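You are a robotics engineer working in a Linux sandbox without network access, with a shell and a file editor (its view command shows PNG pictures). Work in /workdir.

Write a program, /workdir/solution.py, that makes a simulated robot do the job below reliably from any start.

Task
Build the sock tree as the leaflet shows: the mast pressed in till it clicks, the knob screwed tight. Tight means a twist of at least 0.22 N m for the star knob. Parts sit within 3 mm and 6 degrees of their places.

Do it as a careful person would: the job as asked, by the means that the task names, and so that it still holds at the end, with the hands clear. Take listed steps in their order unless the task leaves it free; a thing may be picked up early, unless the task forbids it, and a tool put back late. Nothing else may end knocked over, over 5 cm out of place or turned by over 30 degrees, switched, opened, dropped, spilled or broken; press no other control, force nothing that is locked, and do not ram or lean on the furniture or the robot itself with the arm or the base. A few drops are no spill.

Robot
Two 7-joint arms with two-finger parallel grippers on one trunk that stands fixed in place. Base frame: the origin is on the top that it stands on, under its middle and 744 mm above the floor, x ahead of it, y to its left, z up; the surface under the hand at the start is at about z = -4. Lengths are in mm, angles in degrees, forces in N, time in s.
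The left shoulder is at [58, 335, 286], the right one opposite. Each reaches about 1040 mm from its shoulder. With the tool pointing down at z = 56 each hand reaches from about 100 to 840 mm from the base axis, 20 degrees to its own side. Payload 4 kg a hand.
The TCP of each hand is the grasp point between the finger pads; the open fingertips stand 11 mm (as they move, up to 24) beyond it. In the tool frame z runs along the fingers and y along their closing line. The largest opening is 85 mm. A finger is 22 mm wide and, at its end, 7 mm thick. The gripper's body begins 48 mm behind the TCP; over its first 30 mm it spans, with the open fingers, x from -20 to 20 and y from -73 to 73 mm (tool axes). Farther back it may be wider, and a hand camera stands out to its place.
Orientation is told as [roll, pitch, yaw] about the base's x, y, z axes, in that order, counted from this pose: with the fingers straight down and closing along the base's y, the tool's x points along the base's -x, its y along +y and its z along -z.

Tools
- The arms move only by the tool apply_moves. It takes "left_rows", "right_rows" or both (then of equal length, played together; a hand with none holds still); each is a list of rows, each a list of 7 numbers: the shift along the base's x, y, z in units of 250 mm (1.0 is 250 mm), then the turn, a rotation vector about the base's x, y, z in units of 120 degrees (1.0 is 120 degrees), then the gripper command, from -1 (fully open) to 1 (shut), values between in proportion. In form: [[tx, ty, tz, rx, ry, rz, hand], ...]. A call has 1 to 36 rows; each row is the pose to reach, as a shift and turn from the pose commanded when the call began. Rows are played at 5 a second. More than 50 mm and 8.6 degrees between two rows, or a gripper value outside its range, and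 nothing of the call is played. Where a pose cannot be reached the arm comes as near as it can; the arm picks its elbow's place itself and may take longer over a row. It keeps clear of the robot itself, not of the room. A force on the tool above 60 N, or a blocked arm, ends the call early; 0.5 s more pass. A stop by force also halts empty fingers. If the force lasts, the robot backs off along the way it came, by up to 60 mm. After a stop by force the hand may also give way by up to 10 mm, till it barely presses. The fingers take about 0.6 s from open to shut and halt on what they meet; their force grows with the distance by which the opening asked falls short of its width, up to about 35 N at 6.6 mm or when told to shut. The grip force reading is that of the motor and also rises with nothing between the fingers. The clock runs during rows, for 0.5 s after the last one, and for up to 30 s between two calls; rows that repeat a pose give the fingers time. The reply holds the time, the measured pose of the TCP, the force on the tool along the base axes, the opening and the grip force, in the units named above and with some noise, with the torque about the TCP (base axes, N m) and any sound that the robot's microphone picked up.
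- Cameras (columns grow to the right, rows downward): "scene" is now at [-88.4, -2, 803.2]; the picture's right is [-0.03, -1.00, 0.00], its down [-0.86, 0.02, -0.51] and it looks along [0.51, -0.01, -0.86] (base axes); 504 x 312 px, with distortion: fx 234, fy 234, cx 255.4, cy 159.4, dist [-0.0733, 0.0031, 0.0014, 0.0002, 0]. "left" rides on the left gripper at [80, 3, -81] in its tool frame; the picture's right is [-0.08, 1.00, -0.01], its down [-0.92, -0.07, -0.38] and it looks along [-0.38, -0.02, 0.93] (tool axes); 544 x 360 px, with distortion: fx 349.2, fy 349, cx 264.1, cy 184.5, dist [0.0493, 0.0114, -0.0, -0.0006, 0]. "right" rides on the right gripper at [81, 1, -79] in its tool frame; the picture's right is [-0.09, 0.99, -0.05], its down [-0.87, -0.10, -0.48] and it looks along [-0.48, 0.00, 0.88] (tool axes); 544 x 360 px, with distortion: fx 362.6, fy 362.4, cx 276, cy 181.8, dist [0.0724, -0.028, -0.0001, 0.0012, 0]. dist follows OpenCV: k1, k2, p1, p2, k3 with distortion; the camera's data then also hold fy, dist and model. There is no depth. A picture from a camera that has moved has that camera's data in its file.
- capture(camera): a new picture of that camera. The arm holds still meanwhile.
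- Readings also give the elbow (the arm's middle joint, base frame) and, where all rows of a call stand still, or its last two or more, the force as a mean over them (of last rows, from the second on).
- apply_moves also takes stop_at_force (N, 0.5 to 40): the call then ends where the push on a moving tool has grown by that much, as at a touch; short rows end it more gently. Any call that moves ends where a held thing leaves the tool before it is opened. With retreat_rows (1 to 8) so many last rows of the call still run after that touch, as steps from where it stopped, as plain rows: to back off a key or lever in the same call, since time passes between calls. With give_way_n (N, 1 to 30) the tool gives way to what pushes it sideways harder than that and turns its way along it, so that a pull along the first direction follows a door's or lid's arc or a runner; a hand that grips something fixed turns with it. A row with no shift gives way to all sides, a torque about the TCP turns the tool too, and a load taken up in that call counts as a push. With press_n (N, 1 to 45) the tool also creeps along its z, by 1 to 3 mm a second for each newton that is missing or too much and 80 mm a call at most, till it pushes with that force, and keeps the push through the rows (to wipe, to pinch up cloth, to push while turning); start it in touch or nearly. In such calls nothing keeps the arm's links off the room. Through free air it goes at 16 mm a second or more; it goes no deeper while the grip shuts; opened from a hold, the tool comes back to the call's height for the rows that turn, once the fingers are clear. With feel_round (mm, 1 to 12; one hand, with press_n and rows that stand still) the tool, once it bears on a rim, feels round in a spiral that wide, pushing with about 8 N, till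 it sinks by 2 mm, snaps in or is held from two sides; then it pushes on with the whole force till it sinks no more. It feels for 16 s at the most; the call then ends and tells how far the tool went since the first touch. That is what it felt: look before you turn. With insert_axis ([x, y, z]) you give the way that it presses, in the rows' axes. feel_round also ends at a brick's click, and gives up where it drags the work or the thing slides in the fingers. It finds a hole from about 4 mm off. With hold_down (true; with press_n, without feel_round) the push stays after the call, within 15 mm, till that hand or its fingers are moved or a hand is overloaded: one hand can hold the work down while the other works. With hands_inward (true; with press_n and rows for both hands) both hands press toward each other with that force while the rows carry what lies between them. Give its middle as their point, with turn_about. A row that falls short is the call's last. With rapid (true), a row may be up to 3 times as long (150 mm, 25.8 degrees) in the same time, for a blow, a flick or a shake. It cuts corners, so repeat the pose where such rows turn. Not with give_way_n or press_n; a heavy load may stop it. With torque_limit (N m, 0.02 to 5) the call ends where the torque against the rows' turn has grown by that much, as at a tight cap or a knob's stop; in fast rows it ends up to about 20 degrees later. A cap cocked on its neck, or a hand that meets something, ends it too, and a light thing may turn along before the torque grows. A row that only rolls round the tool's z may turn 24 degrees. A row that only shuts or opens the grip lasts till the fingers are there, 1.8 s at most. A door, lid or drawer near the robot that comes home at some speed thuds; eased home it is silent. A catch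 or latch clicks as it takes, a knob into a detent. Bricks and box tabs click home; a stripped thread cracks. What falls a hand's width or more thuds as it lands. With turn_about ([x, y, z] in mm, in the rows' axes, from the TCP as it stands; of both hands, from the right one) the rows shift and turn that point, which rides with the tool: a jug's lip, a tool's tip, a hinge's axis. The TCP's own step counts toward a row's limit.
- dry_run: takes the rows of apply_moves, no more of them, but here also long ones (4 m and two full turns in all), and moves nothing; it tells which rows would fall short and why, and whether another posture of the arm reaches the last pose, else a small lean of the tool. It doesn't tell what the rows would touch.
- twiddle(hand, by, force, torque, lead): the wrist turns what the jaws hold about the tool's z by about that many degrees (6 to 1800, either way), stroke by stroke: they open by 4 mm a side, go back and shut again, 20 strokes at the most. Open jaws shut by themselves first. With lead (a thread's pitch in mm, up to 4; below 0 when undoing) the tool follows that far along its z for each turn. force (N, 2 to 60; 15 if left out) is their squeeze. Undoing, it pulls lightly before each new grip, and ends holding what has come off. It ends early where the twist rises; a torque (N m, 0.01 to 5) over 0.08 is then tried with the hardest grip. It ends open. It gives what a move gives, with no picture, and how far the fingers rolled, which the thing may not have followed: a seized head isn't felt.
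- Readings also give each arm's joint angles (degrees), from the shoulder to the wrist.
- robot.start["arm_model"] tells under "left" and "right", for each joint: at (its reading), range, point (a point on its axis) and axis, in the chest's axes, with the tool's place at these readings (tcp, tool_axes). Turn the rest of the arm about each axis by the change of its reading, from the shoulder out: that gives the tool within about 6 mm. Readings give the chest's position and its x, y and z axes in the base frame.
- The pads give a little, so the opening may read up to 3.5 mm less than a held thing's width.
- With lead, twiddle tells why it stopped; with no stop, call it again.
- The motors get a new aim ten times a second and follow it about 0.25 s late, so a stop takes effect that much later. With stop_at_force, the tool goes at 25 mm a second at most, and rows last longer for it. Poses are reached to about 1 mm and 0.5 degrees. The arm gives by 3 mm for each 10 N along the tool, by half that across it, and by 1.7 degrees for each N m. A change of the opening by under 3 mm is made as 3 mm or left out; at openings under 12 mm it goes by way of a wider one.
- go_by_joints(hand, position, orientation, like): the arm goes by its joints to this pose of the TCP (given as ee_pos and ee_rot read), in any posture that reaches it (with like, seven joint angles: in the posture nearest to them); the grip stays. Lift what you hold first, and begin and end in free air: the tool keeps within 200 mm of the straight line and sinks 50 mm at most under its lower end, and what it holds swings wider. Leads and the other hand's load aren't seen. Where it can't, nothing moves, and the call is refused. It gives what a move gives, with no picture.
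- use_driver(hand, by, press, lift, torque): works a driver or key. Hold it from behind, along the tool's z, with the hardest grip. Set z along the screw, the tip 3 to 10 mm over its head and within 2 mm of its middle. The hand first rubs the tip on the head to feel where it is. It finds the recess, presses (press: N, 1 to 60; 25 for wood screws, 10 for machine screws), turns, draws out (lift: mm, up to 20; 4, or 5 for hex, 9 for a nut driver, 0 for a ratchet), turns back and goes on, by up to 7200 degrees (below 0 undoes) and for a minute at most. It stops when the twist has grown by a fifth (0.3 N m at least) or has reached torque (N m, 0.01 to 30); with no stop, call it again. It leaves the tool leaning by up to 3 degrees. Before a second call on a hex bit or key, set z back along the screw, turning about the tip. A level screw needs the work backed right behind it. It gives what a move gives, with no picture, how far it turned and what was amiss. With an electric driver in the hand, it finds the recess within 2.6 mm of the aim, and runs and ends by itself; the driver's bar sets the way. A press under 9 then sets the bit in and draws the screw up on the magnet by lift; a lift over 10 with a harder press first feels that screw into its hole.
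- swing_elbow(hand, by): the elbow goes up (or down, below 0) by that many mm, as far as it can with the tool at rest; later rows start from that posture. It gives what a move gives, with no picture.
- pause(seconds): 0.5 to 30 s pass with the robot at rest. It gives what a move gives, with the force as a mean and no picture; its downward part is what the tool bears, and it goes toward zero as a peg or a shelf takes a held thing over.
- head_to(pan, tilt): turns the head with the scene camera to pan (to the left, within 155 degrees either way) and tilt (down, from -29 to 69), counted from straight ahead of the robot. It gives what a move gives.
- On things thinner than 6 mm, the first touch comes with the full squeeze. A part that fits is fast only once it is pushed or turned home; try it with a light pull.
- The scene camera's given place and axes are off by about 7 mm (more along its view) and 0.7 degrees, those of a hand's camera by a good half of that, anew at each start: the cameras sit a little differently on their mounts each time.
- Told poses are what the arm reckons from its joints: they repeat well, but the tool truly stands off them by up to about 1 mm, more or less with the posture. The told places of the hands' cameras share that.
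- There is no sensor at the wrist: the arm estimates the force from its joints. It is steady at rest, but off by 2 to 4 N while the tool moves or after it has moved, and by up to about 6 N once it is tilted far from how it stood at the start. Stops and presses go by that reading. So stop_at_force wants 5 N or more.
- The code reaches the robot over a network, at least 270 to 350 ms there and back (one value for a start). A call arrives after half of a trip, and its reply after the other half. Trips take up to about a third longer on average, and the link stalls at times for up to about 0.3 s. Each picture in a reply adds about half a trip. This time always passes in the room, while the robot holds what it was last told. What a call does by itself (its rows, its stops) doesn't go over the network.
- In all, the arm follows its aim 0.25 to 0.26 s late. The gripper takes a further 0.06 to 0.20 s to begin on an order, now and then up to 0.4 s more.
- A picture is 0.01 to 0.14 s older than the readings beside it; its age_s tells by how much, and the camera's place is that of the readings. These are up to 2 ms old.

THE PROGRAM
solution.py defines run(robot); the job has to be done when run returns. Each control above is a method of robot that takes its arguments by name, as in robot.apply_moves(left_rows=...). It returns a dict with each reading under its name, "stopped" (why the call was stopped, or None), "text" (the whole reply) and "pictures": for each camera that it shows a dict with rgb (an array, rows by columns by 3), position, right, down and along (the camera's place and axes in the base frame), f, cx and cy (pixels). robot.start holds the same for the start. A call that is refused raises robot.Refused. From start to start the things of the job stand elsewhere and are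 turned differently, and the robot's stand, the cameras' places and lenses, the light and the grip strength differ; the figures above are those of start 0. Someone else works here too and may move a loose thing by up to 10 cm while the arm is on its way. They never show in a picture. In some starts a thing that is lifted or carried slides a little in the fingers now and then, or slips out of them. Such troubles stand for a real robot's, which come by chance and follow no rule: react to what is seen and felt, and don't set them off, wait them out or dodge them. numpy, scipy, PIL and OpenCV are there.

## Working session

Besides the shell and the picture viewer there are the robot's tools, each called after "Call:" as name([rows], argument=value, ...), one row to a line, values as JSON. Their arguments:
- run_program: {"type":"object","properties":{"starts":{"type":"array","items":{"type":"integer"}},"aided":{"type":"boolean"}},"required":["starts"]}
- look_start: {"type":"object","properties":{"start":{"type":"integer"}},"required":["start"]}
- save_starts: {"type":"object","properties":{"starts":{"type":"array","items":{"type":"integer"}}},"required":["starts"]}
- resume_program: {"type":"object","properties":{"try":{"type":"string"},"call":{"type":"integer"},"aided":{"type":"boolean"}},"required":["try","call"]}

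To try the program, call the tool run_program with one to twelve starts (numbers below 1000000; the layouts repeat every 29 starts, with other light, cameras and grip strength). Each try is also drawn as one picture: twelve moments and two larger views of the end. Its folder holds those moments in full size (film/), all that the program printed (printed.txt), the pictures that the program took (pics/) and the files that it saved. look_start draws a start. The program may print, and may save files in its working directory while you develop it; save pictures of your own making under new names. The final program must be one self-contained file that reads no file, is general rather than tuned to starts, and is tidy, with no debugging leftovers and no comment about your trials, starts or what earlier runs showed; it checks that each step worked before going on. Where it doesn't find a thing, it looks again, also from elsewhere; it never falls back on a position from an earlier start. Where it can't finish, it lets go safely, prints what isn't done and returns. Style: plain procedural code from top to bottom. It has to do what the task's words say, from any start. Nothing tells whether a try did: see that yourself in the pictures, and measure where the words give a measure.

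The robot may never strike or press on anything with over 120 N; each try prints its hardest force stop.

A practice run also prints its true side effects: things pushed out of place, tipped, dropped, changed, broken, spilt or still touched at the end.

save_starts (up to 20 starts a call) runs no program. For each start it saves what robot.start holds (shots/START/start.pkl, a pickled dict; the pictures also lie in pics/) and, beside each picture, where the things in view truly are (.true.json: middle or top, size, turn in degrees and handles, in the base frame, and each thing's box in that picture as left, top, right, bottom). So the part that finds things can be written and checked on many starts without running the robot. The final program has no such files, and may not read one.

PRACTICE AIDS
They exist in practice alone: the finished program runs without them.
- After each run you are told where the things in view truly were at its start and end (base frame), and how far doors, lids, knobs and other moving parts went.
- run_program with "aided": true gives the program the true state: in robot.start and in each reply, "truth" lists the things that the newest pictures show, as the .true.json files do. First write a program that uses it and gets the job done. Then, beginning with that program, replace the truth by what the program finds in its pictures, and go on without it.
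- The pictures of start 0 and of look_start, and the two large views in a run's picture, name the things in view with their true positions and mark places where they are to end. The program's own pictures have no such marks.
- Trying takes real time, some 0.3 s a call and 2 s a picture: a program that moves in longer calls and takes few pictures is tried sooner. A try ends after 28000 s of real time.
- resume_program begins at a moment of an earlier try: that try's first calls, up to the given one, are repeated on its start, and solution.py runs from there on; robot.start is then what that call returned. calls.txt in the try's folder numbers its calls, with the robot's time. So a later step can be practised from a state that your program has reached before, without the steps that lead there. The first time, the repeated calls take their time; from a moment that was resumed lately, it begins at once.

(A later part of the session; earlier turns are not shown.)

Call:
run_program(starts=[2,4,8,11,13,14,16,17,19,20,22,24], aided=true)

```text
start 2: the program ran to its end; ended at 160 s after 75 calls; force stops 0; side effects: none; picture: runs/009_start2/film.png
truly, at the start (base frame, mm): square hub middle [62.0, 76.0, 13.0], turned -128.0 degrees; drying arm middle [671.0, -390.0, -1.0], turned 121.0 degrees; drying arm middle [593.0, 15.0, 7.0], turned -148.0 degrees; drying arm middle [640.0, -82.0, 24.0], turned -111.0 degrees; drying arm middle [541.0, -89.0, 25.0], turned -133.0 degrees; clamp disc middle [177.0, 241.0, 10.0], turned 88.0 degrees; wooden mast middle [254.0, 85.0, 17.0], turned 57.0 degrees; star knob middle [240.0, 158.0, 12.0], turned 83.0 degrees; sock tree leaflet middle [221.0, -222.0, 126.0], turned 148.0 degrees; sock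 tree foot middle [376.0, -27.0, 22.0], turned 147.0 degrees; sock tree board middle [391.0, -4.0, 8.0], turned 147.0 degrees
truly, at the end (base frame, mm): square hub middle [62.0, 76.0, 13.0], turned -128.0 degrees; drying arm middle [671.0, -390.0, -1.0], turned 121.0 degrees; drying arm middle [593.0, 15.0, 7.0], turned -148.0 degrees; drying arm middle [640.0, -82.0, 24.0], turned -111.0 degrees; drying arm middle [541.0, -89.0, 25.0], turned -133.0 degrees; clamp disc middle [177.0, 241.0, 10.0], turned 88.0 degrees; wooden mast middle [254.0, 85.0, 17.0], turned 57.0 degrees; star knob middle [240.0, 158.0, 12.0], turned 83.0 degrees; sock tree leaflet middle [221.0, -222.0, 126.0], turned 148.0 degrees; canning lid middle [814.0, -635.0, 207.0], turned -160.0 degrees
truly, parts that move: jar sealer pump slides from 0 (shut) to 40 (open) mm: -0 at the start, -0 to -0 on the way, -0 at the end
travel failed left [ 117.  251.  298.   -0.  -19. -178.] None [  9.7 -48.7 -21.7 130.9  -8.1  78.2 -28.5]
travel failed left [ 123.  228.  298.    9.  -17. -148.] None [ 52.1 -32.2 -21.7 129.2   6.8  78.6 -85.3]
travel failed left [ 208.   85.  164.   -0.  -19. -178.] None [ 68.4 -27.8 -17.  127.6  -0.5  68.2 -88.6]
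travel failed left [ 214.   62.  164.    9.  -17. -148.] None [ 68.4 -27.8 -17.  127.6  -0.5  68.2 -88.6]
calib view failed right 180.0 103.36112359040693
cpu 9.301493083 wall 175.10768485069275

start 4: the program ran to its end; ended at 121 s after 71 calls; force stops 0; side effects: none; picture: runs/009_start4/film.png
truly, at the start (base frame, mm): square hub middle [346.0, 267.0, 19.0], turned -30.0 degrees; drying arm middle [745.0, -307.0, 10.0], turned 80.0 degrees; drying arm middle [668.0, -330.0, 17.0], turned -74.0 degrees; drying arm middle [598.0, -20.0, 13.0], turned 153.0 degrees; drying arm middle [750.0, -82.0, 4.0], turned -161.0 degrees; clamp disc middle [243.0, 136.0, 16.0], turned -42.0 degrees; wooden mast middle [359.0, 107.0, 25.0], turned -146.0 degrees; star knob middle [154.0, 184.0, 18.0], turned 173.0 degrees; sock tree leaflet middle [239.0, -204.0, 131.0], turned 129.0 degrees; sock tree foot middle [441.0, -41.0, 31.0], turned 129.0 degrees; sock tree board middle [465.0, -22.0, 13.0], turned 129.0 degrees
truly, at the end (base frame, mm): square hub middle [346.0, 267.0, 19.0], turned -30.0 degrees; drying arm middle [745.0, -307.0, 10.0], turned 80.0 degrees; drying arm middle [668.0, -330.0, 17.0], turned -74.0 degrees; drying arm middle [598.0, -20.0, 13.0], turned 153.0 degrees; drying arm middle [750.0, -82.0, 4.0], turned -161.0 degrees; clamp disc middle [243.0, 136.0, 16.0], turned -42.0 degrees; wooden mast middle [359.0, 107.0, 25.0], turned -146.0 degrees; star knob middle [154.0, 184.0, 18.0], turned 173.0 degrees; canning lid middle [644.0, -770.0, 212.0], turned -151.0 degrees; sock tree leaflet middle [239.0, -204.0, 131.0], turned 129.0 degrees; new apple sauce jar middle [644.0, -770.0, 156.0], turned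 -151.0 degrees; empty can middle [572.0, -816.0, 162.0], turned -131.0 degrees; new plum jam jar middle [753.0, -701.0, 156.0], turned -139.0 degrees
truly, parts that move: jar sealer head slides from 0 (shut) to 34 (open) mm: 0.2 at the start, 0.2 to 0.2 on the way, 0.2 at the end
cpu 2.488892651 wall 137.35996079444885

start 8: the program ran to its end; ended at 124 s after 72 calls; force stops 0; side effects: none; picture: runs/009_start8/film.png
truly, at the start (base frame, mm): square hub middle [332.0, 285.0, 12.0], turned -13.0 degrees; drying arm middle [649.0, -367.0, 10.0], turned -62.0 degrees; drying arm middle [603.0, -251.0, 25.0], turned -9.0 degrees; drying arm middle [681.0, -21.0, 7.0], turned 98.0 degrees; drying arm middle [578.0, -127.0, 7.0], turned 66.0 degrees; clamp disc middle [482.0, 310.0, 10.0], turned -14.0 degrees; wooden mast middle [496.0, 154.0, 19.0], turned -175.0 degrees; star knob middle [608.0, 275.0, 12.0], turned 85.0 degrees; sock tree foot middle [501.0, -6.0, 24.0], turned 97.0 degrees; sock tree board middle [530.0, -2.0, 7.0], turned 97.0 degrees; sock tree leaflet middle [206.0, -22.0, 125.0], turned 97.0 degrees
truly, at the end (base frame, mm): square hub middle [332.0, 285.0, 12.0], turned -13.0 degrees; drying arm middle [649.0, -367.0, 10.0], turned -62.0 degrees; drying arm middle [603.0, -251.0, 25.0], turned -9.0 degrees; drying arm middle [681.0, -21.0, 7.0], turned 98.0 degrees; drying arm middle [578.0, -127.0, 7.0], turned 66.0 degrees; clamp disc middle [482.0, 310.0, 10.0], turned -14.0 degrees; wooden mast middle [496.0, 154.0, 19.0], turned -175.0 degrees; star knob middle [608.0, 275.0, 12.0], turned 85.0 degrees; canning lid middle [377.0, -694.0, 195.0], turned -175.0 degrees; new plum jam jar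 middle [377.0, -694.0, 144.0], turned -175.0 degrees; canning lid middle [287.0, -732.0, 195.0], turned 177.0 degrees; new apple sauce jar middle [287.0, -732.0, 144.0], turned 177.0 degrees; jar sealer pump middle [544.0, -822.0, 251.0], slid to -0.0 (shut 0.0, open 41.0); jar sealer head middle [656.0, -778.0, 282.0], slid to 0.2 (shut 0.0, open 37.0); empty can middle [202.0, -733.0, 155.0], turned -163.0 degrees; jar sealer middle [612.0, -793.0, 224.0], turned -173.0 degrees
truly, parts that move: jar sealer head slides from 0 (shut) to 37 (open) mm: 0.2 at the start, 0.2 to 0.2 on the way, 0.2 at the end; jar sealer pump slides from 0 (shut) to 41 (open) mm: -0 at the start, -0 to -0 on the way, -0 at the end
cpu 2.425138096 wall 127.29519438743591

start 11: the program ran to its end; ended at 117 s after 72 calls; force stops 0; side effects: none; picture: runs/009_start11/film.png
truly, at the start (base frame, mm): square hub middle [431.0, 319.0, 19.0], turned 85.0 degrees; drying arm middle [607.0, -288.0, 13.0], turned -92.0 degrees; drying arm middle [641.0, -202.0, 31.0], turned 146.0 degrees; drying arm middle [733.0, -54.0, 13.0], turned 82.0 degrees; drying arm middle [646.0, -299.0, 13.0], turned 114.0 degrees; clamp disc middle [576.0, 299.0, 16.0], turned 80.0 degrees; wooden mast middle [526.0, 194.0, 25.0], turned 116.0 degrees; star knob middle [359.0, 216.0, 11.0], turned -76.0 degrees; sock tree foot middle [535.0, 24.0, 29.0], turned 100.0 degrees; sock tree leaflet middle [250.0, -48.0, 132.0], turned 106.0 degrees; sock tree board middle [564.0, 30.0, 14.0], turned 100.0 degrees; canning lid middle [439.0, -688.0, 203.0], turned -167.0 degrees
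truly, at the end (base frame, mm): square hub middle [431.0, 319.0, 19.0], turned 85.0 degrees; drying arm middle [607.0, -288.0, 13.0], turned -92.0 degrees; drying arm middle [641.0, -202.0, 31.0], turned 146.0 degrees; drying arm middle [733.0, -54.0, 13.0], turned 82.0 degrees; drying arm middle [646.0, -299.0, 13.0], turned 114.0 degrees; clamp disc middle [576.0, 299.0, 16.0], turned 80.0 degrees; wooden mast middle [526.0, 194.0, 25.0], turned 116.0 degrees; star knob middle [359.0, 216.0, 11.0], turned -76.0 degrees; canning lid middle [439.0, -688.0, 203.0], turned -167.0 degrees; canning lid middle [363.0, -713.0, 203.0], turned -180.0 degrees; new plum jam jar middle [439.0, -688.0, 152.0], turned -167.0 degrees; new apple sauce jar middle [363.0, -713.0, 152.0], turned -180.0 degrees; empty can middle [278.0, -719.0, 157.0], turned -160.0 degrees; jar sealer pump middle [621.0, -790.0, 268.0], slid to -0.0 (shut 0.0, open 43.0); empty can middle [204.0, -732.0, 157.0], turned 160.0 degrees
truly, parts that move: jar sealer pump slides from 0 (shut) to 43 (open) mm: -0 at the start, -0 to -0 on the way, -0 at the end; jar sealer head slides from 0 (shut) to 39 (open) mm: 0.3 at the start, 0.3 to 0.3 on the way, 0.3 at the end
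cpu 2.447667427 wall 130.37874031066895

start 13: the program ran to its end; ended at 113 s after 71 calls; force stops 0; side effects: none; picture: runs/009_start13/film.png
truly, at the start (base frame, mm): square hub middle [608.0, 178.0, 18.0], turned 163.0 degrees; drying arm middle [667.0, -367.0, 13.0], turned 75.0 degrees; drying arm middle [701.0, -129.0, 13.0], turned 80.0 degrees; drying arm middle [593.0, -268.0, 20.0], turned 79.0 degrees; drying arm middle [741.0, -134.0, 7.0], turned 92.0 degrees; clamp disc middle [446.0, 167.0, 16.0], turned -98.0 degrees; wooden mast middle [584.0, 103.0, 24.0], turned 176.0 degrees; star knob middle [534.0, 187.0, 18.0], turned 161.0 degrees; sock tree leaflet middle [301.0, -139.0, 131.0], turned 85.0 degrees; sock tree foot middle [553.0, -59.0, 29.0], turned 89.0 degrees; sock tree board middle [581.0, -60.0, 13.0], turned 89.0 degrees
truly, at the end (base frame, mm): square hub middle [608.0, 178.0, 18.0], turned 163.0 degrees; drying arm middle [667.0, -367.0, 13.0], turned 75.0 degrees; drying arm middle [666.0, -61.0, 13.0], turned 80.0 degrees; drying arm middle [593.0, -268.0, 20.0], turned 79.0 degrees; drying arm middle [741.0, -134.0, 7.0], turned 92.0 degrees; clamp disc middle [446.0, 167.0, 16.0], turned -98.0 degrees; wooden mast middle [584.0, 103.0, 24.0], turned 176.0 degrees; star knob middle [534.0, 187.0, 18.0], turned 161.0 degrees; new apple sauce jar middle [235.0, -747.0, 152.0], turned 169.0 degrees; sock tree leaflet middle [301.0, -139.0, 131.0], turned 85.0 degrees; jar sealer head middle [595.0, -846.0, 292.0], slid to 0.3 (shut 0.0, open 37.0); jar sealer pump middle [475.0, -874.0, 260.0], slid to -0.0 (shut 0.0, open 42.0); empty can middle [151.0, -735.0, 160.0], turned -171.0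 degrees
truly, parts that move: jar sealer head slides from 0 (shut) to 37 (open) mm: 0.3 at the start, 0.3 to 0.3 on the way, 0.3 at the end; jar sealer pump slides from 0 (shut) to 42 (open) mm: -0 at the start, -0 to -0 on the way, -0 at the end
cpu 2.48938853 wall 127.02196407318115

start 14: the program ran to its end; ended at 127 s after 72 calls; force stops 0; side effects: none; picture: runs/009_start14/film.png
truly, at the start (base frame, mm): square hub middle [126.0, 70.0, 17.0], turned -31.0 degrees; drying arm middle [609.0, 103.0, 2.0], turned 162.0 degrees; drying arm middle [614.0, -174.0, 14.0], turned 134.0 degrees; drying arm middle [663.0, -43.0, 17.0], turned 42.0 degrees; drying arm middle [636.0, -300.0, 14.0], turned 39.0 degrees; clamp disc middle [180.0, 160.0, 17.0], turned -142.0 degrees; wooden mast middle [314.0, 122.0, 24.0], turned 46.0 degrees; star knob middle [296.0, 214.0, 19.0], turned -172.0 degrees; sock tree leaflet middle [242.0, -212.0, 132.0], turned 135.0 degrees; sock tree foot middle [426.0, -26.0, 31.0], turned 135.0 degrees; sock tree board middle [445.0, -6.0, 14.0], turned 135.0 degrees
truly, at the end (base frame, mm): square hub middle [126.0, 70.0, 17.0], turned -31.0 degrees; drying arm middle [609.0, 103.0, 2.0], turned 162.0 degrees; drying arm middle [614.0, -174.0, 14.0], turned 134.0 degrees; drying arm middle [663.0, -43.0, 17.0], turned 42.0 degrees; drying arm middle [636.0, -300.0, 14.0], turned 39.0 degrees; clamp disc middle [180.0, 160.0, 17.0], turned -142.0 degrees; wooden mast middle [314.0, 122.0, 24.0], turned 46.0 degrees; star knob middle [296.0, 214.0, 19.0], turned -172.0 degrees; sock tree leaflet middle [242.0, -212.0, 132.0], turned 135.0 degrees; empty can middle [641.0, -783.0, 158.0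], turned -125.0 degrees; canning lid middle [807.0, -622.0, 207.0], turned 172.0 degrees; new apple sauce jar middle [708.0, -730.0, 154.0], turned -145.0 degrees
travel failed left [ 284.  101.  171.   12.  -22. -152.] None [  95.3  -15.9  -13.6  124.7   20.4   79.  -111.5]
travel failed left [278.  81. 165.  13. -25. 175.] None [  95.3  -15.9  -13.6  124.7   20.4   79.  -111.5]
travel failed left [305.  92. 172.   9. -14. 175.] None [  95.3  -15.9  -13.6  124.7   20.4   79.  -111.5]
cpu 5.637689575 wall 143.4113049507141

start 16: the program ran to its end; ended at 125 s after 73 calls; force stops 0; side effects: none; picture: runs/009_start16/film.png
truly, at the start (base frame, mm): square hub middle [343.0, 261.0, 21.0], turned -53.0 degrees; drying arm middle [702.0, -298.0, 15.0], turned 89.0 degrees; drying arm middle [644.0, -167.0, 15.0], turned 121.0 degrees; drying arm middle [684.0, -175.0, 28.0], turned -139.0 degrees; drying arm middle [623.0, 61.0, 9.0], turned 166.0 degrees; clamp disc middle [275.0, 163.0, 18.0], turned 98.0 degrees; wooden mast middle [379.0, 83.0, 27.0], turned -149.0 degrees; star knob middle [391.0, 180.0, 20.0], turned 66.0 degrees; sock tree leaflet middle [235.0, -213.0, 133.0], turned 125.0 degrees; sock tree foot middle [448.0, -62.0, 32.0], turned 125.0 degrees; sock tree board middle [472.0, -46.0, 15.0], turned 125.0 degrees
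truly, at the end (base frame, mm): square hub middle [343.0, 261.0, 21.0], turned -53.0 degrees; drying arm middle [702.0, -298.0, 15.0], turned 89.0 degrees; drying arm middle [644.0, -167.0, 15.0], turned 121.0 degrees; drying arm middle [684.0, -175.0, 28.0], turned -139.0 degrees; drying arm middle [623.0, 61.0, 9.0], turned 166.0 degrees; clamp disc middle [275.0, 163.0, 18.0], turned 98.0 degrees; wooden mast middle [379.0, 83.0, 27.0], turned -149.0 degrees; star knob middle [391.0, 180.0, 20.0], turned 66.0 degrees; sock tree leaflet middle [235.0, -213.0, 133.0], turned 125.0 degrees; canning lid middle [603.0, -804.0, 206.0], turned -155.0 degrees; new plum jam jar middle [684.0, -747.0, 154.0], turned -155.0 degrees; new apple sauce jar middle [603.0, -804.0, 154.0], turned -155.0 degrees; empty can middle [527.0, -845.0, 165.0], turned -135.0 degrees
truly, parts that move: jar sealer head slides from 0 (shut) to 34 (open) mm: 0.2 at the start, 0.2 to 0.2 on the way, 0.2 at the end
cpu 2.917792012 wall 130.92808938026428

start 17: the program ran to its end; ended at 109 s after 68 calls; force stops 0; side effects: none; picture: runs/009_start17/film.png
truly, at the start (base frame, mm): square hub middle [492.0, 350.0, 15.0], turned -8.0 degrees; drying arm middle [641.0, -206.0, 26.0], turned -176.0 degrees; drying arm middle [682.0, -272.0, 9.0], turned -167.0 degrees; drying arm middle [585.0, -123.0, 26.0], turned 160.0 degrees; drying arm middle [759.0, -40.0, 0.0], turned 101.0 degrees; clamp disc middle [534.0, 441.0, 11.0], turned -155.0 degrees; wooden mast middle [603.0, 242.0, 20.0], turned 172.0 degrees; star knob middle [635.0, 306.0, 14.0], turned 91.0 degrees; sock tree leaflet middle [291.0, 182.0, 126.0], turned 88.0 degrees; sock tree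 foot middle [559.0, 86.0, 25.0], turned 84.0 degrees; sock tree board middle [588.0, 83.0, 9.0], turned 84.0 degrees
truly, at the end (base frame, mm): square hub middle [492.0, 350.0, 15.0], turned -8.0 degrees; drying arm middle [641.0, -206.0, 26.0], turned -176.0 degrees; drying arm middle [682.0, -272.0, 9.0], turned -167.0 degrees; drying arm middle [585.0, -123.0, 26.0], turned 160.0 degrees; drying arm middle [759.0, -40.0, 0.0], turned 101.0 degrees; clamp disc middle [534.0, 441.0, 11.0], turned -155.0 degrees; wooden mast middle [603.0, 242.0, 20.0], turned 172.0 degrees; star knob middle [635.0, 306.0, 14.0], turned 91.0 degrees; sock tree board middle [588.0, 83.0, 9.0], turned 84.0 degrees; sock tree foot middle [559.0, 86.0, 25.0], turned 84.0 degrees; sock tree leaflet middle [291.0, 182.0, 126.0], turned 88.0 degrees
truly, parts that move: jar sealer head slides from 0 (shut) to 33 (open) mm: 0.2 at the start, 0.2 to 0.2 on the way, 0.2 at the end
calib view failed left 70.00000000000001 0.0
travel failed left [ 478.  269.   98.   49.  -15. -122.] None [  27.3   25.9   10.5  119.9   38.5   33.3 -109.6]
cpu 3.685949637 wall 122.46231007575989

start 19: the program ran to its end; ended at 123 s after 73 calls; force stops 0; side effects: none; picture: runs/009_start19/film.png
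truly, at the start (base frame, mm): square hub middle [301.0, 189.0, 17.0], turned -104.0 degrees; drying arm middle [842.0, -260.0, 2.0], turned 40.0 degrees; drying arm middle [658.0, -146.0, 28.0], turned -135.0 degrees; drying arm middle [559.0, 113.0, 10.0], turned -52.0 degrees; drying arm middle [705.0, -42.0, 10.0], turned -173.0 degrees; clamp disc middle [334.0, 283.0, 14.0], turned 155.0 degrees; wooden mast middle [389.0, 130.0, 22.0], turned 40.0 degrees; star knob middle [401.0, 218.0, 16.0], turned -172.0 degrees; sock tree leaflet middle [254.0, -194.0, 128.0], turned 126.0 degrees; sock tree foot middle [472.0, -11.0, 28.0], turned 130.0 degrees; sock tree board middle [494.0, 7.0, 10.0], turned 130.0 degrees
truly, at the end (base frame, mm): square hub middle [301.0, 189.0, 17.0], turned -104.0 degrees; drying arm middle [842.0, -260.0, 2.0], turned 40.0 degrees; drying arm middle [658.0, -146.0, 28.0], turned -135.0 degrees; drying arm middle [559.0, 113.0, 10.0], turned -52.0 degrees; drying arm middle [705.0, -42.0, 10.0], turned -173.0 degrees; clamp disc middle [334.0, 283.0, 14.0], turned 155.0 degrees; wooden mast middle [389.0, 130.0, 22.0], turned 40.0 degrees; star knob middle [401.0, 218.0, 16.0], turned -172.0 degrees; sock tree leaflet middle [254.0, -194.0, 128.0], turned 126.0 degrees; canning lid middle [765.0, -673.0, 215.0], turned -150.0 degrees; empty can middle [617.0, -785.0, 152.0], turned -130.0 degrees; new apple sauce jar middle [688.0, -737.0, 156.0], turned -150.0 degrees; new plum jam jar middle [765.0, -673.0, 156.0], turned -150.0 degrees; empty can middle [560.0, -833.0, 152.0], turned -170.0 degrees
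truly, parts that move: jar sealer head slides from 0 (shut) to 38 (open) mm: 0.3 at the start, 0.3 to 0.3 on the way, 0.3 at the end; jar sealer pump slides from 0 (shut) to 43 (open) mm: -0 at the start, -0 to -0 on the way, -0 at the end
cpu 3.055875583 wall 129.42284274101257

start 20: the program ran to its end; ended at 121 s after 71 calls; force stops 0; side effects: none; picture: runs/009_start20/film.png
truly, at the start (base frame, mm): square hub middle [190.0, 119.0, 20.0], turned 101.0 degrees; drying arm middle [564.0, -10.0, 14.0], turned -21.0 degrees; drying arm middle [648.0, -50.0, 32.0], turned 52.0 degrees; drying arm middle [763.0, -118.0, 17.0], turned -2.0 degrees; drying arm middle [612.0, -19.0, 32.0], turned 40.0 degrees; clamp disc middle [207.0, 273.0, 17.0], turned -157.0 degrees; wooden mast middle [308.0, 182.0, 25.0], turned 57.0 degrees; star knob middle [233.0, 193.0, 19.0], turned 46.0 degrees; sock tree leaflet middle [232.0, -154.0, 132.0], turned 150.0 degrees; sock tree foot middle [426.0, 59.0, 31.0], turned 147.0 degrees; sock tree board middle [442.0, 84.0, 14.0], turned 147.0 degrees
truly, at the end (base frame, mm): square hub middle [190.0, 119.0, 20.0], turned 101.0 degrees; drying arm middle [564.0, -10.0, 14.0], turned -21.0 degrees; drying arm middle [648.0, -50.0, 32.0], turned 52.0 degrees; drying arm middle [763.0, -118.0, 17.0], turned -2.0 degrees; drying arm middle [612.0, -19.0, 32.0], turned 40.0 degrees; clamp disc middle [207.0, 273.0, 17.0], turned -157.0 degrees; wooden mast middle [308.0, 182.0, 25.0], turned 57.0 degrees; star knob middle [233.0, 193.0, 19.0], turned 46.0 degrees; empty can middle [746.0, -702.0, 160.0], turned -153.0 degrees; empty can middle [787.0, -639.0, 160.0], turned -113.0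 degrees; sock tree leaflet middle [232.0, -154.0, 132.0], turned 150.0 degrees; canning lid middle [850.0, -529.0, 212.0], turned -96.0 degrees
truly, parts that move: jar sealer head slides from 0 (shut) to 34 (open) mm: 0.2 at the start, 0.2 to 0.2 on the way, 0.2 at the end
cpu 2.390202533 wall 128.54371643066406

start 22: the program ran to its end; ended at 118 s after 71 calls; force stops 0; side effects: none; picture: runs/009_start22/film.png
truly, at the start (base frame, mm): square hub middle [770.0, 156.0, 14.0], turned 18.0 degrees; drying arm middle [247.0, -264.0, 8.0], turned 132.0 degrees; drying arm middle [248.0, -136.0, 25.0], turned -139.0 degrees; drying arm middle [538.0, -221.0, 2.0], turned 20.0 degrees; drying arm middle [314.0, -126.0, 25.0], turned -120.0 degrees; clamp disc middle [769.0, 74.0, 11.0], turned 58.0 degrees; wooden mast middle [656.0, -9.0, 19.0], turned -75.0 degrees; star knob middle [691.0, 63.0, 13.0], turned -150.0 degrees; sock tree leaflet middle [399.0, 225.0, 126.0], turned 21.0 degrees; sock tree foot middle [494.0, -39.0, 24.0], turned 15.0 degrees; sock tree board middle [501.0, -66.0, 8.0], turned 15.0 degrees
truly, at the end (base frame, mm): square hub middle [770.0, 156.0, 14.0], turned 18.0 degrees; drying arm middle [247.0, -264.0, 8.0], turned 132.0 degrees; drying arm middle [248.0, -136.0, 25.0], turned -139.0 degrees; drying arm middle [538.0, -221.0, 2.0], turned 20.0 degrees; drying arm middle [314.0, -126.0, 25.0], turned -120.0 degrees; clamp disc middle [769.0, 74.0, 11.0], turned 58.0 degrees; wooden mast middle [656.0, -9.0, 19.0], turned -75.0 degrees; star knob middle [711.0, -34.0, 13.0], turned -147.0 degrees; sock tree leaflet middle [399.0, 225.0, 126.0], turned 21.0 degrees; orange t-shirt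 middle [240.0, 676.0, 26.0], its own corners (two of the hem, then the upper outer ends) [[227.0, 692.0, 14.0], [227.0, 670.0, -5.0], [303.0, 673.0, -6.0], [145.0, 627.0, 1.0]], the middle of its top edge [252.0, 615.0, -5.0], 19% lying open
cpu 2.366750794 wall 129.71167588233948

start 24: the program ran to its end; ended at 170 s after 74 calls; force stops 0; side effects: none; picture: runs/009_start24/film.png
truly, at the start (base frame, mm): square hub middle [68.0, 84.0, 11.0], turned 133.0 degrees; drying arm middle [733.0, -9.0, 2.0], turned -124.0 degrees; drying arm middle [606.0, -124.0, 23.0], turned -127.0 degrees; drying arm middle [526.0, 11.0, 5.0], turned 84.0 degrees; drying arm middle [577.0, 7.0, 13.0], turned 72.0 degrees; clamp disc middle [104.0, 202.0, 9.0], turned -20.0 degrees; wooden mast middle [259.0, 132.0, 17.0], turned -131.0 degrees; star knob middle [178.0, 180.0, 11.0], turned 21.0 degrees; sock tree leaflet middle [238.0, -211.0, 123.0], turned 142.0 degrees; sock tree foot middle [375.0, 12.0, 23.0], turned 143.0 degrees; sock tree board middle [392.0, 34.0, 5.0], turned 143.0 degrees
truly, at the end (base frame, mm): square hub middle [68.0, 84.0, 11.0], turned 133.0 degrees; drying arm middle [733.0, -9.0, 2.0], turned -124.0 degrees; drying arm middle [606.0, -124.0, 23.0], turned -127.0 degrees; drying arm middle [526.0, 11.0, 5.0], turned 84.0 degrees; drying arm middle [577.0, 7.0, 13.0], turned 72.0 degrees; clamp disc middle [104.0, 202.0, 9.0], turned -20.0 degrees; wooden mast middle [259.0, 132.0, 17.0], turned -131.0 degrees; star knob middle [178.0, 180.0, 11.0], turned 21.0 degrees; canning lid middle [747.0, -648.0, 194.0], turned -137.0 degrees; sock tree leaflet middle [238.0, -211.0, 123.0], turned 142.0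 degrees; empty can middle [688.0, -710.0, 148.0], turned -117.0 degrees; new apple sauce jar middle [747.0, -648.0, 143.0], turned -137.0 degrees; empty can middle [643.0, -770.0, 148.0], turned -157.0 degrees
travel failed left [ 149.  286.  291.    9.  -23. -153.] None [ 14.5 -43.3 -25.7 133.3   3.1  73.3 -63.7]
travel failed left [ 162.  272.  291.   19.  -15. -123.] None [ 14.5 -43.2 -25.7 133.1   3.2  73.5 -63.8]
travel failed left [ 225.  114.  159.    9.  -23. -153.] None [  85.5  -13.2  -38.5  123.2   14.5   77.8 -124.2]
travel failed left [248. 107. 162.   6. -13. 175.] None [  85.5  -13.2  -38.5  123.2   14.5   77.8 -124.2]
travel failed left [ 251.   88.  157.   19.  -13. -156.] None [  85.5  -13.2  -38.5  123.2   14.5   77.8 -124.2]
travel failed left [ 263.  114.  163.    8.   -8. -155.] None [  85.5  -13.2  -38.5  123.2   14.5   77.8 -124.2]
travel failed left [ 239.  100.  159.   19.  -15. -123.] None [  85.5  -13.2  -38.5  123.2   14.5   77.8 -124.2]
no look ['left'] [259.0, 132.0, 17.0]
travel failed left [ 225.  114.  159.    9.  -23. -153.] None [  85.5  -13.2  -38.5  123.2   14.5   77.8 -124.2]
travel failed left [248. 107. 162.   6. -13. 175.] None [  85.5  -13.2  -38.5  123.2   14.5   77.8 -124.2]
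travel failed left [ 251.   88.  157.   19.  -13. -156.] None [  85.5  -13.2  -38.5  123.2   14.5   77.8 -124.2]
travel failed left [ 263.  114.  163.    8.   -8. -155.] None [  85.5  -13.2  -38.5  123.2   14.5   77.8 -124.2]
travel failed left [ 239.  100.  159.   19.  -15. -123.] None [  85.5  -13.2  -38.5  123.2   14.5   77.8 -124.2]
no look ['left'] [259.0, 132.0, 17.0]
travel failed left [  88.   68.  122.    8.    5. -157.] None [  85.5  -13.2  -38.5  123.2   14.5   77.8 -124.2]
travel failed left [  99.   53.  116.   18.   11. -130.] None [  85.5  -13.2  -38.5  123.2   14.5   77.8 -124.2]
travel failed left [102.  84. 120.   4.  14. -99.] None [  85.5  -13.2  -38.5  123.2   14.5   77.8 -124.2]
travel failed left [117.  46. 106.  25.  23. -99.] None [  85.5  -13.2  -38.5  123.2   14.5   77.8 -124.2]
travel failed left [ 80.  84. 124.   5.   8. -33.] None [ 47.9  29.    0.9 125.1 -29.4  54.3 126.4]
cpu 16.944778485 wall 190.39066314697266
```

```bash
cd /workdir; mkdir -p data; for d in runs/008_* runs/009_*; do cp $d/data.pkl data/${d##*start}.pkl; done; ls data; df -h . | tail -1
```

```text
0.pkl
1.pkl
11.pkl
13.pkl
14.pkl
16.pkl
17.pkl
19.pkl
2.pkl
20.pkl
22.pkl
24.pkl
4.pkl
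7.pkl
8.pkl
/dev/vda        252G  2.3G   79G   3% /
```

```bash
cd /workdir; cat > dv.py <<'E'
import pickle,cv2,numpy as np
def load(s): return pickle.load(open(f'/workdir/data/{s}.pkl','rb'))
def grid(ims,cols,out='tmp/a.png',sc=1):
    ims=[cv2.resize(i,None,fx=sc,fy=sc,interpolation=cv2.INTER_AREA) if sc!=1 else i for i in ims]
    while len(ims)%cols: ims.append(ims[0]*0)
    cv2.imwrite('/workdir/'+out,np.vstack([np.hstack(ims[i:i+cols]) for i in range(0,len(ims),cols)]))
def bgr(c): return c['rgb'][:,:,::-1].copy()
STARTS=[0,1,2,4,7,8,11,13,14,16,17,19,20,22,24]
E
python3 -c "
from dv import *
ims=[]
for s in (7,20,24):
    D=load(s); ims+=[bgr(c) for c in D['survey']][:8]
grid(ims,4,sc=.72)
"
```

```text
(no output)
```

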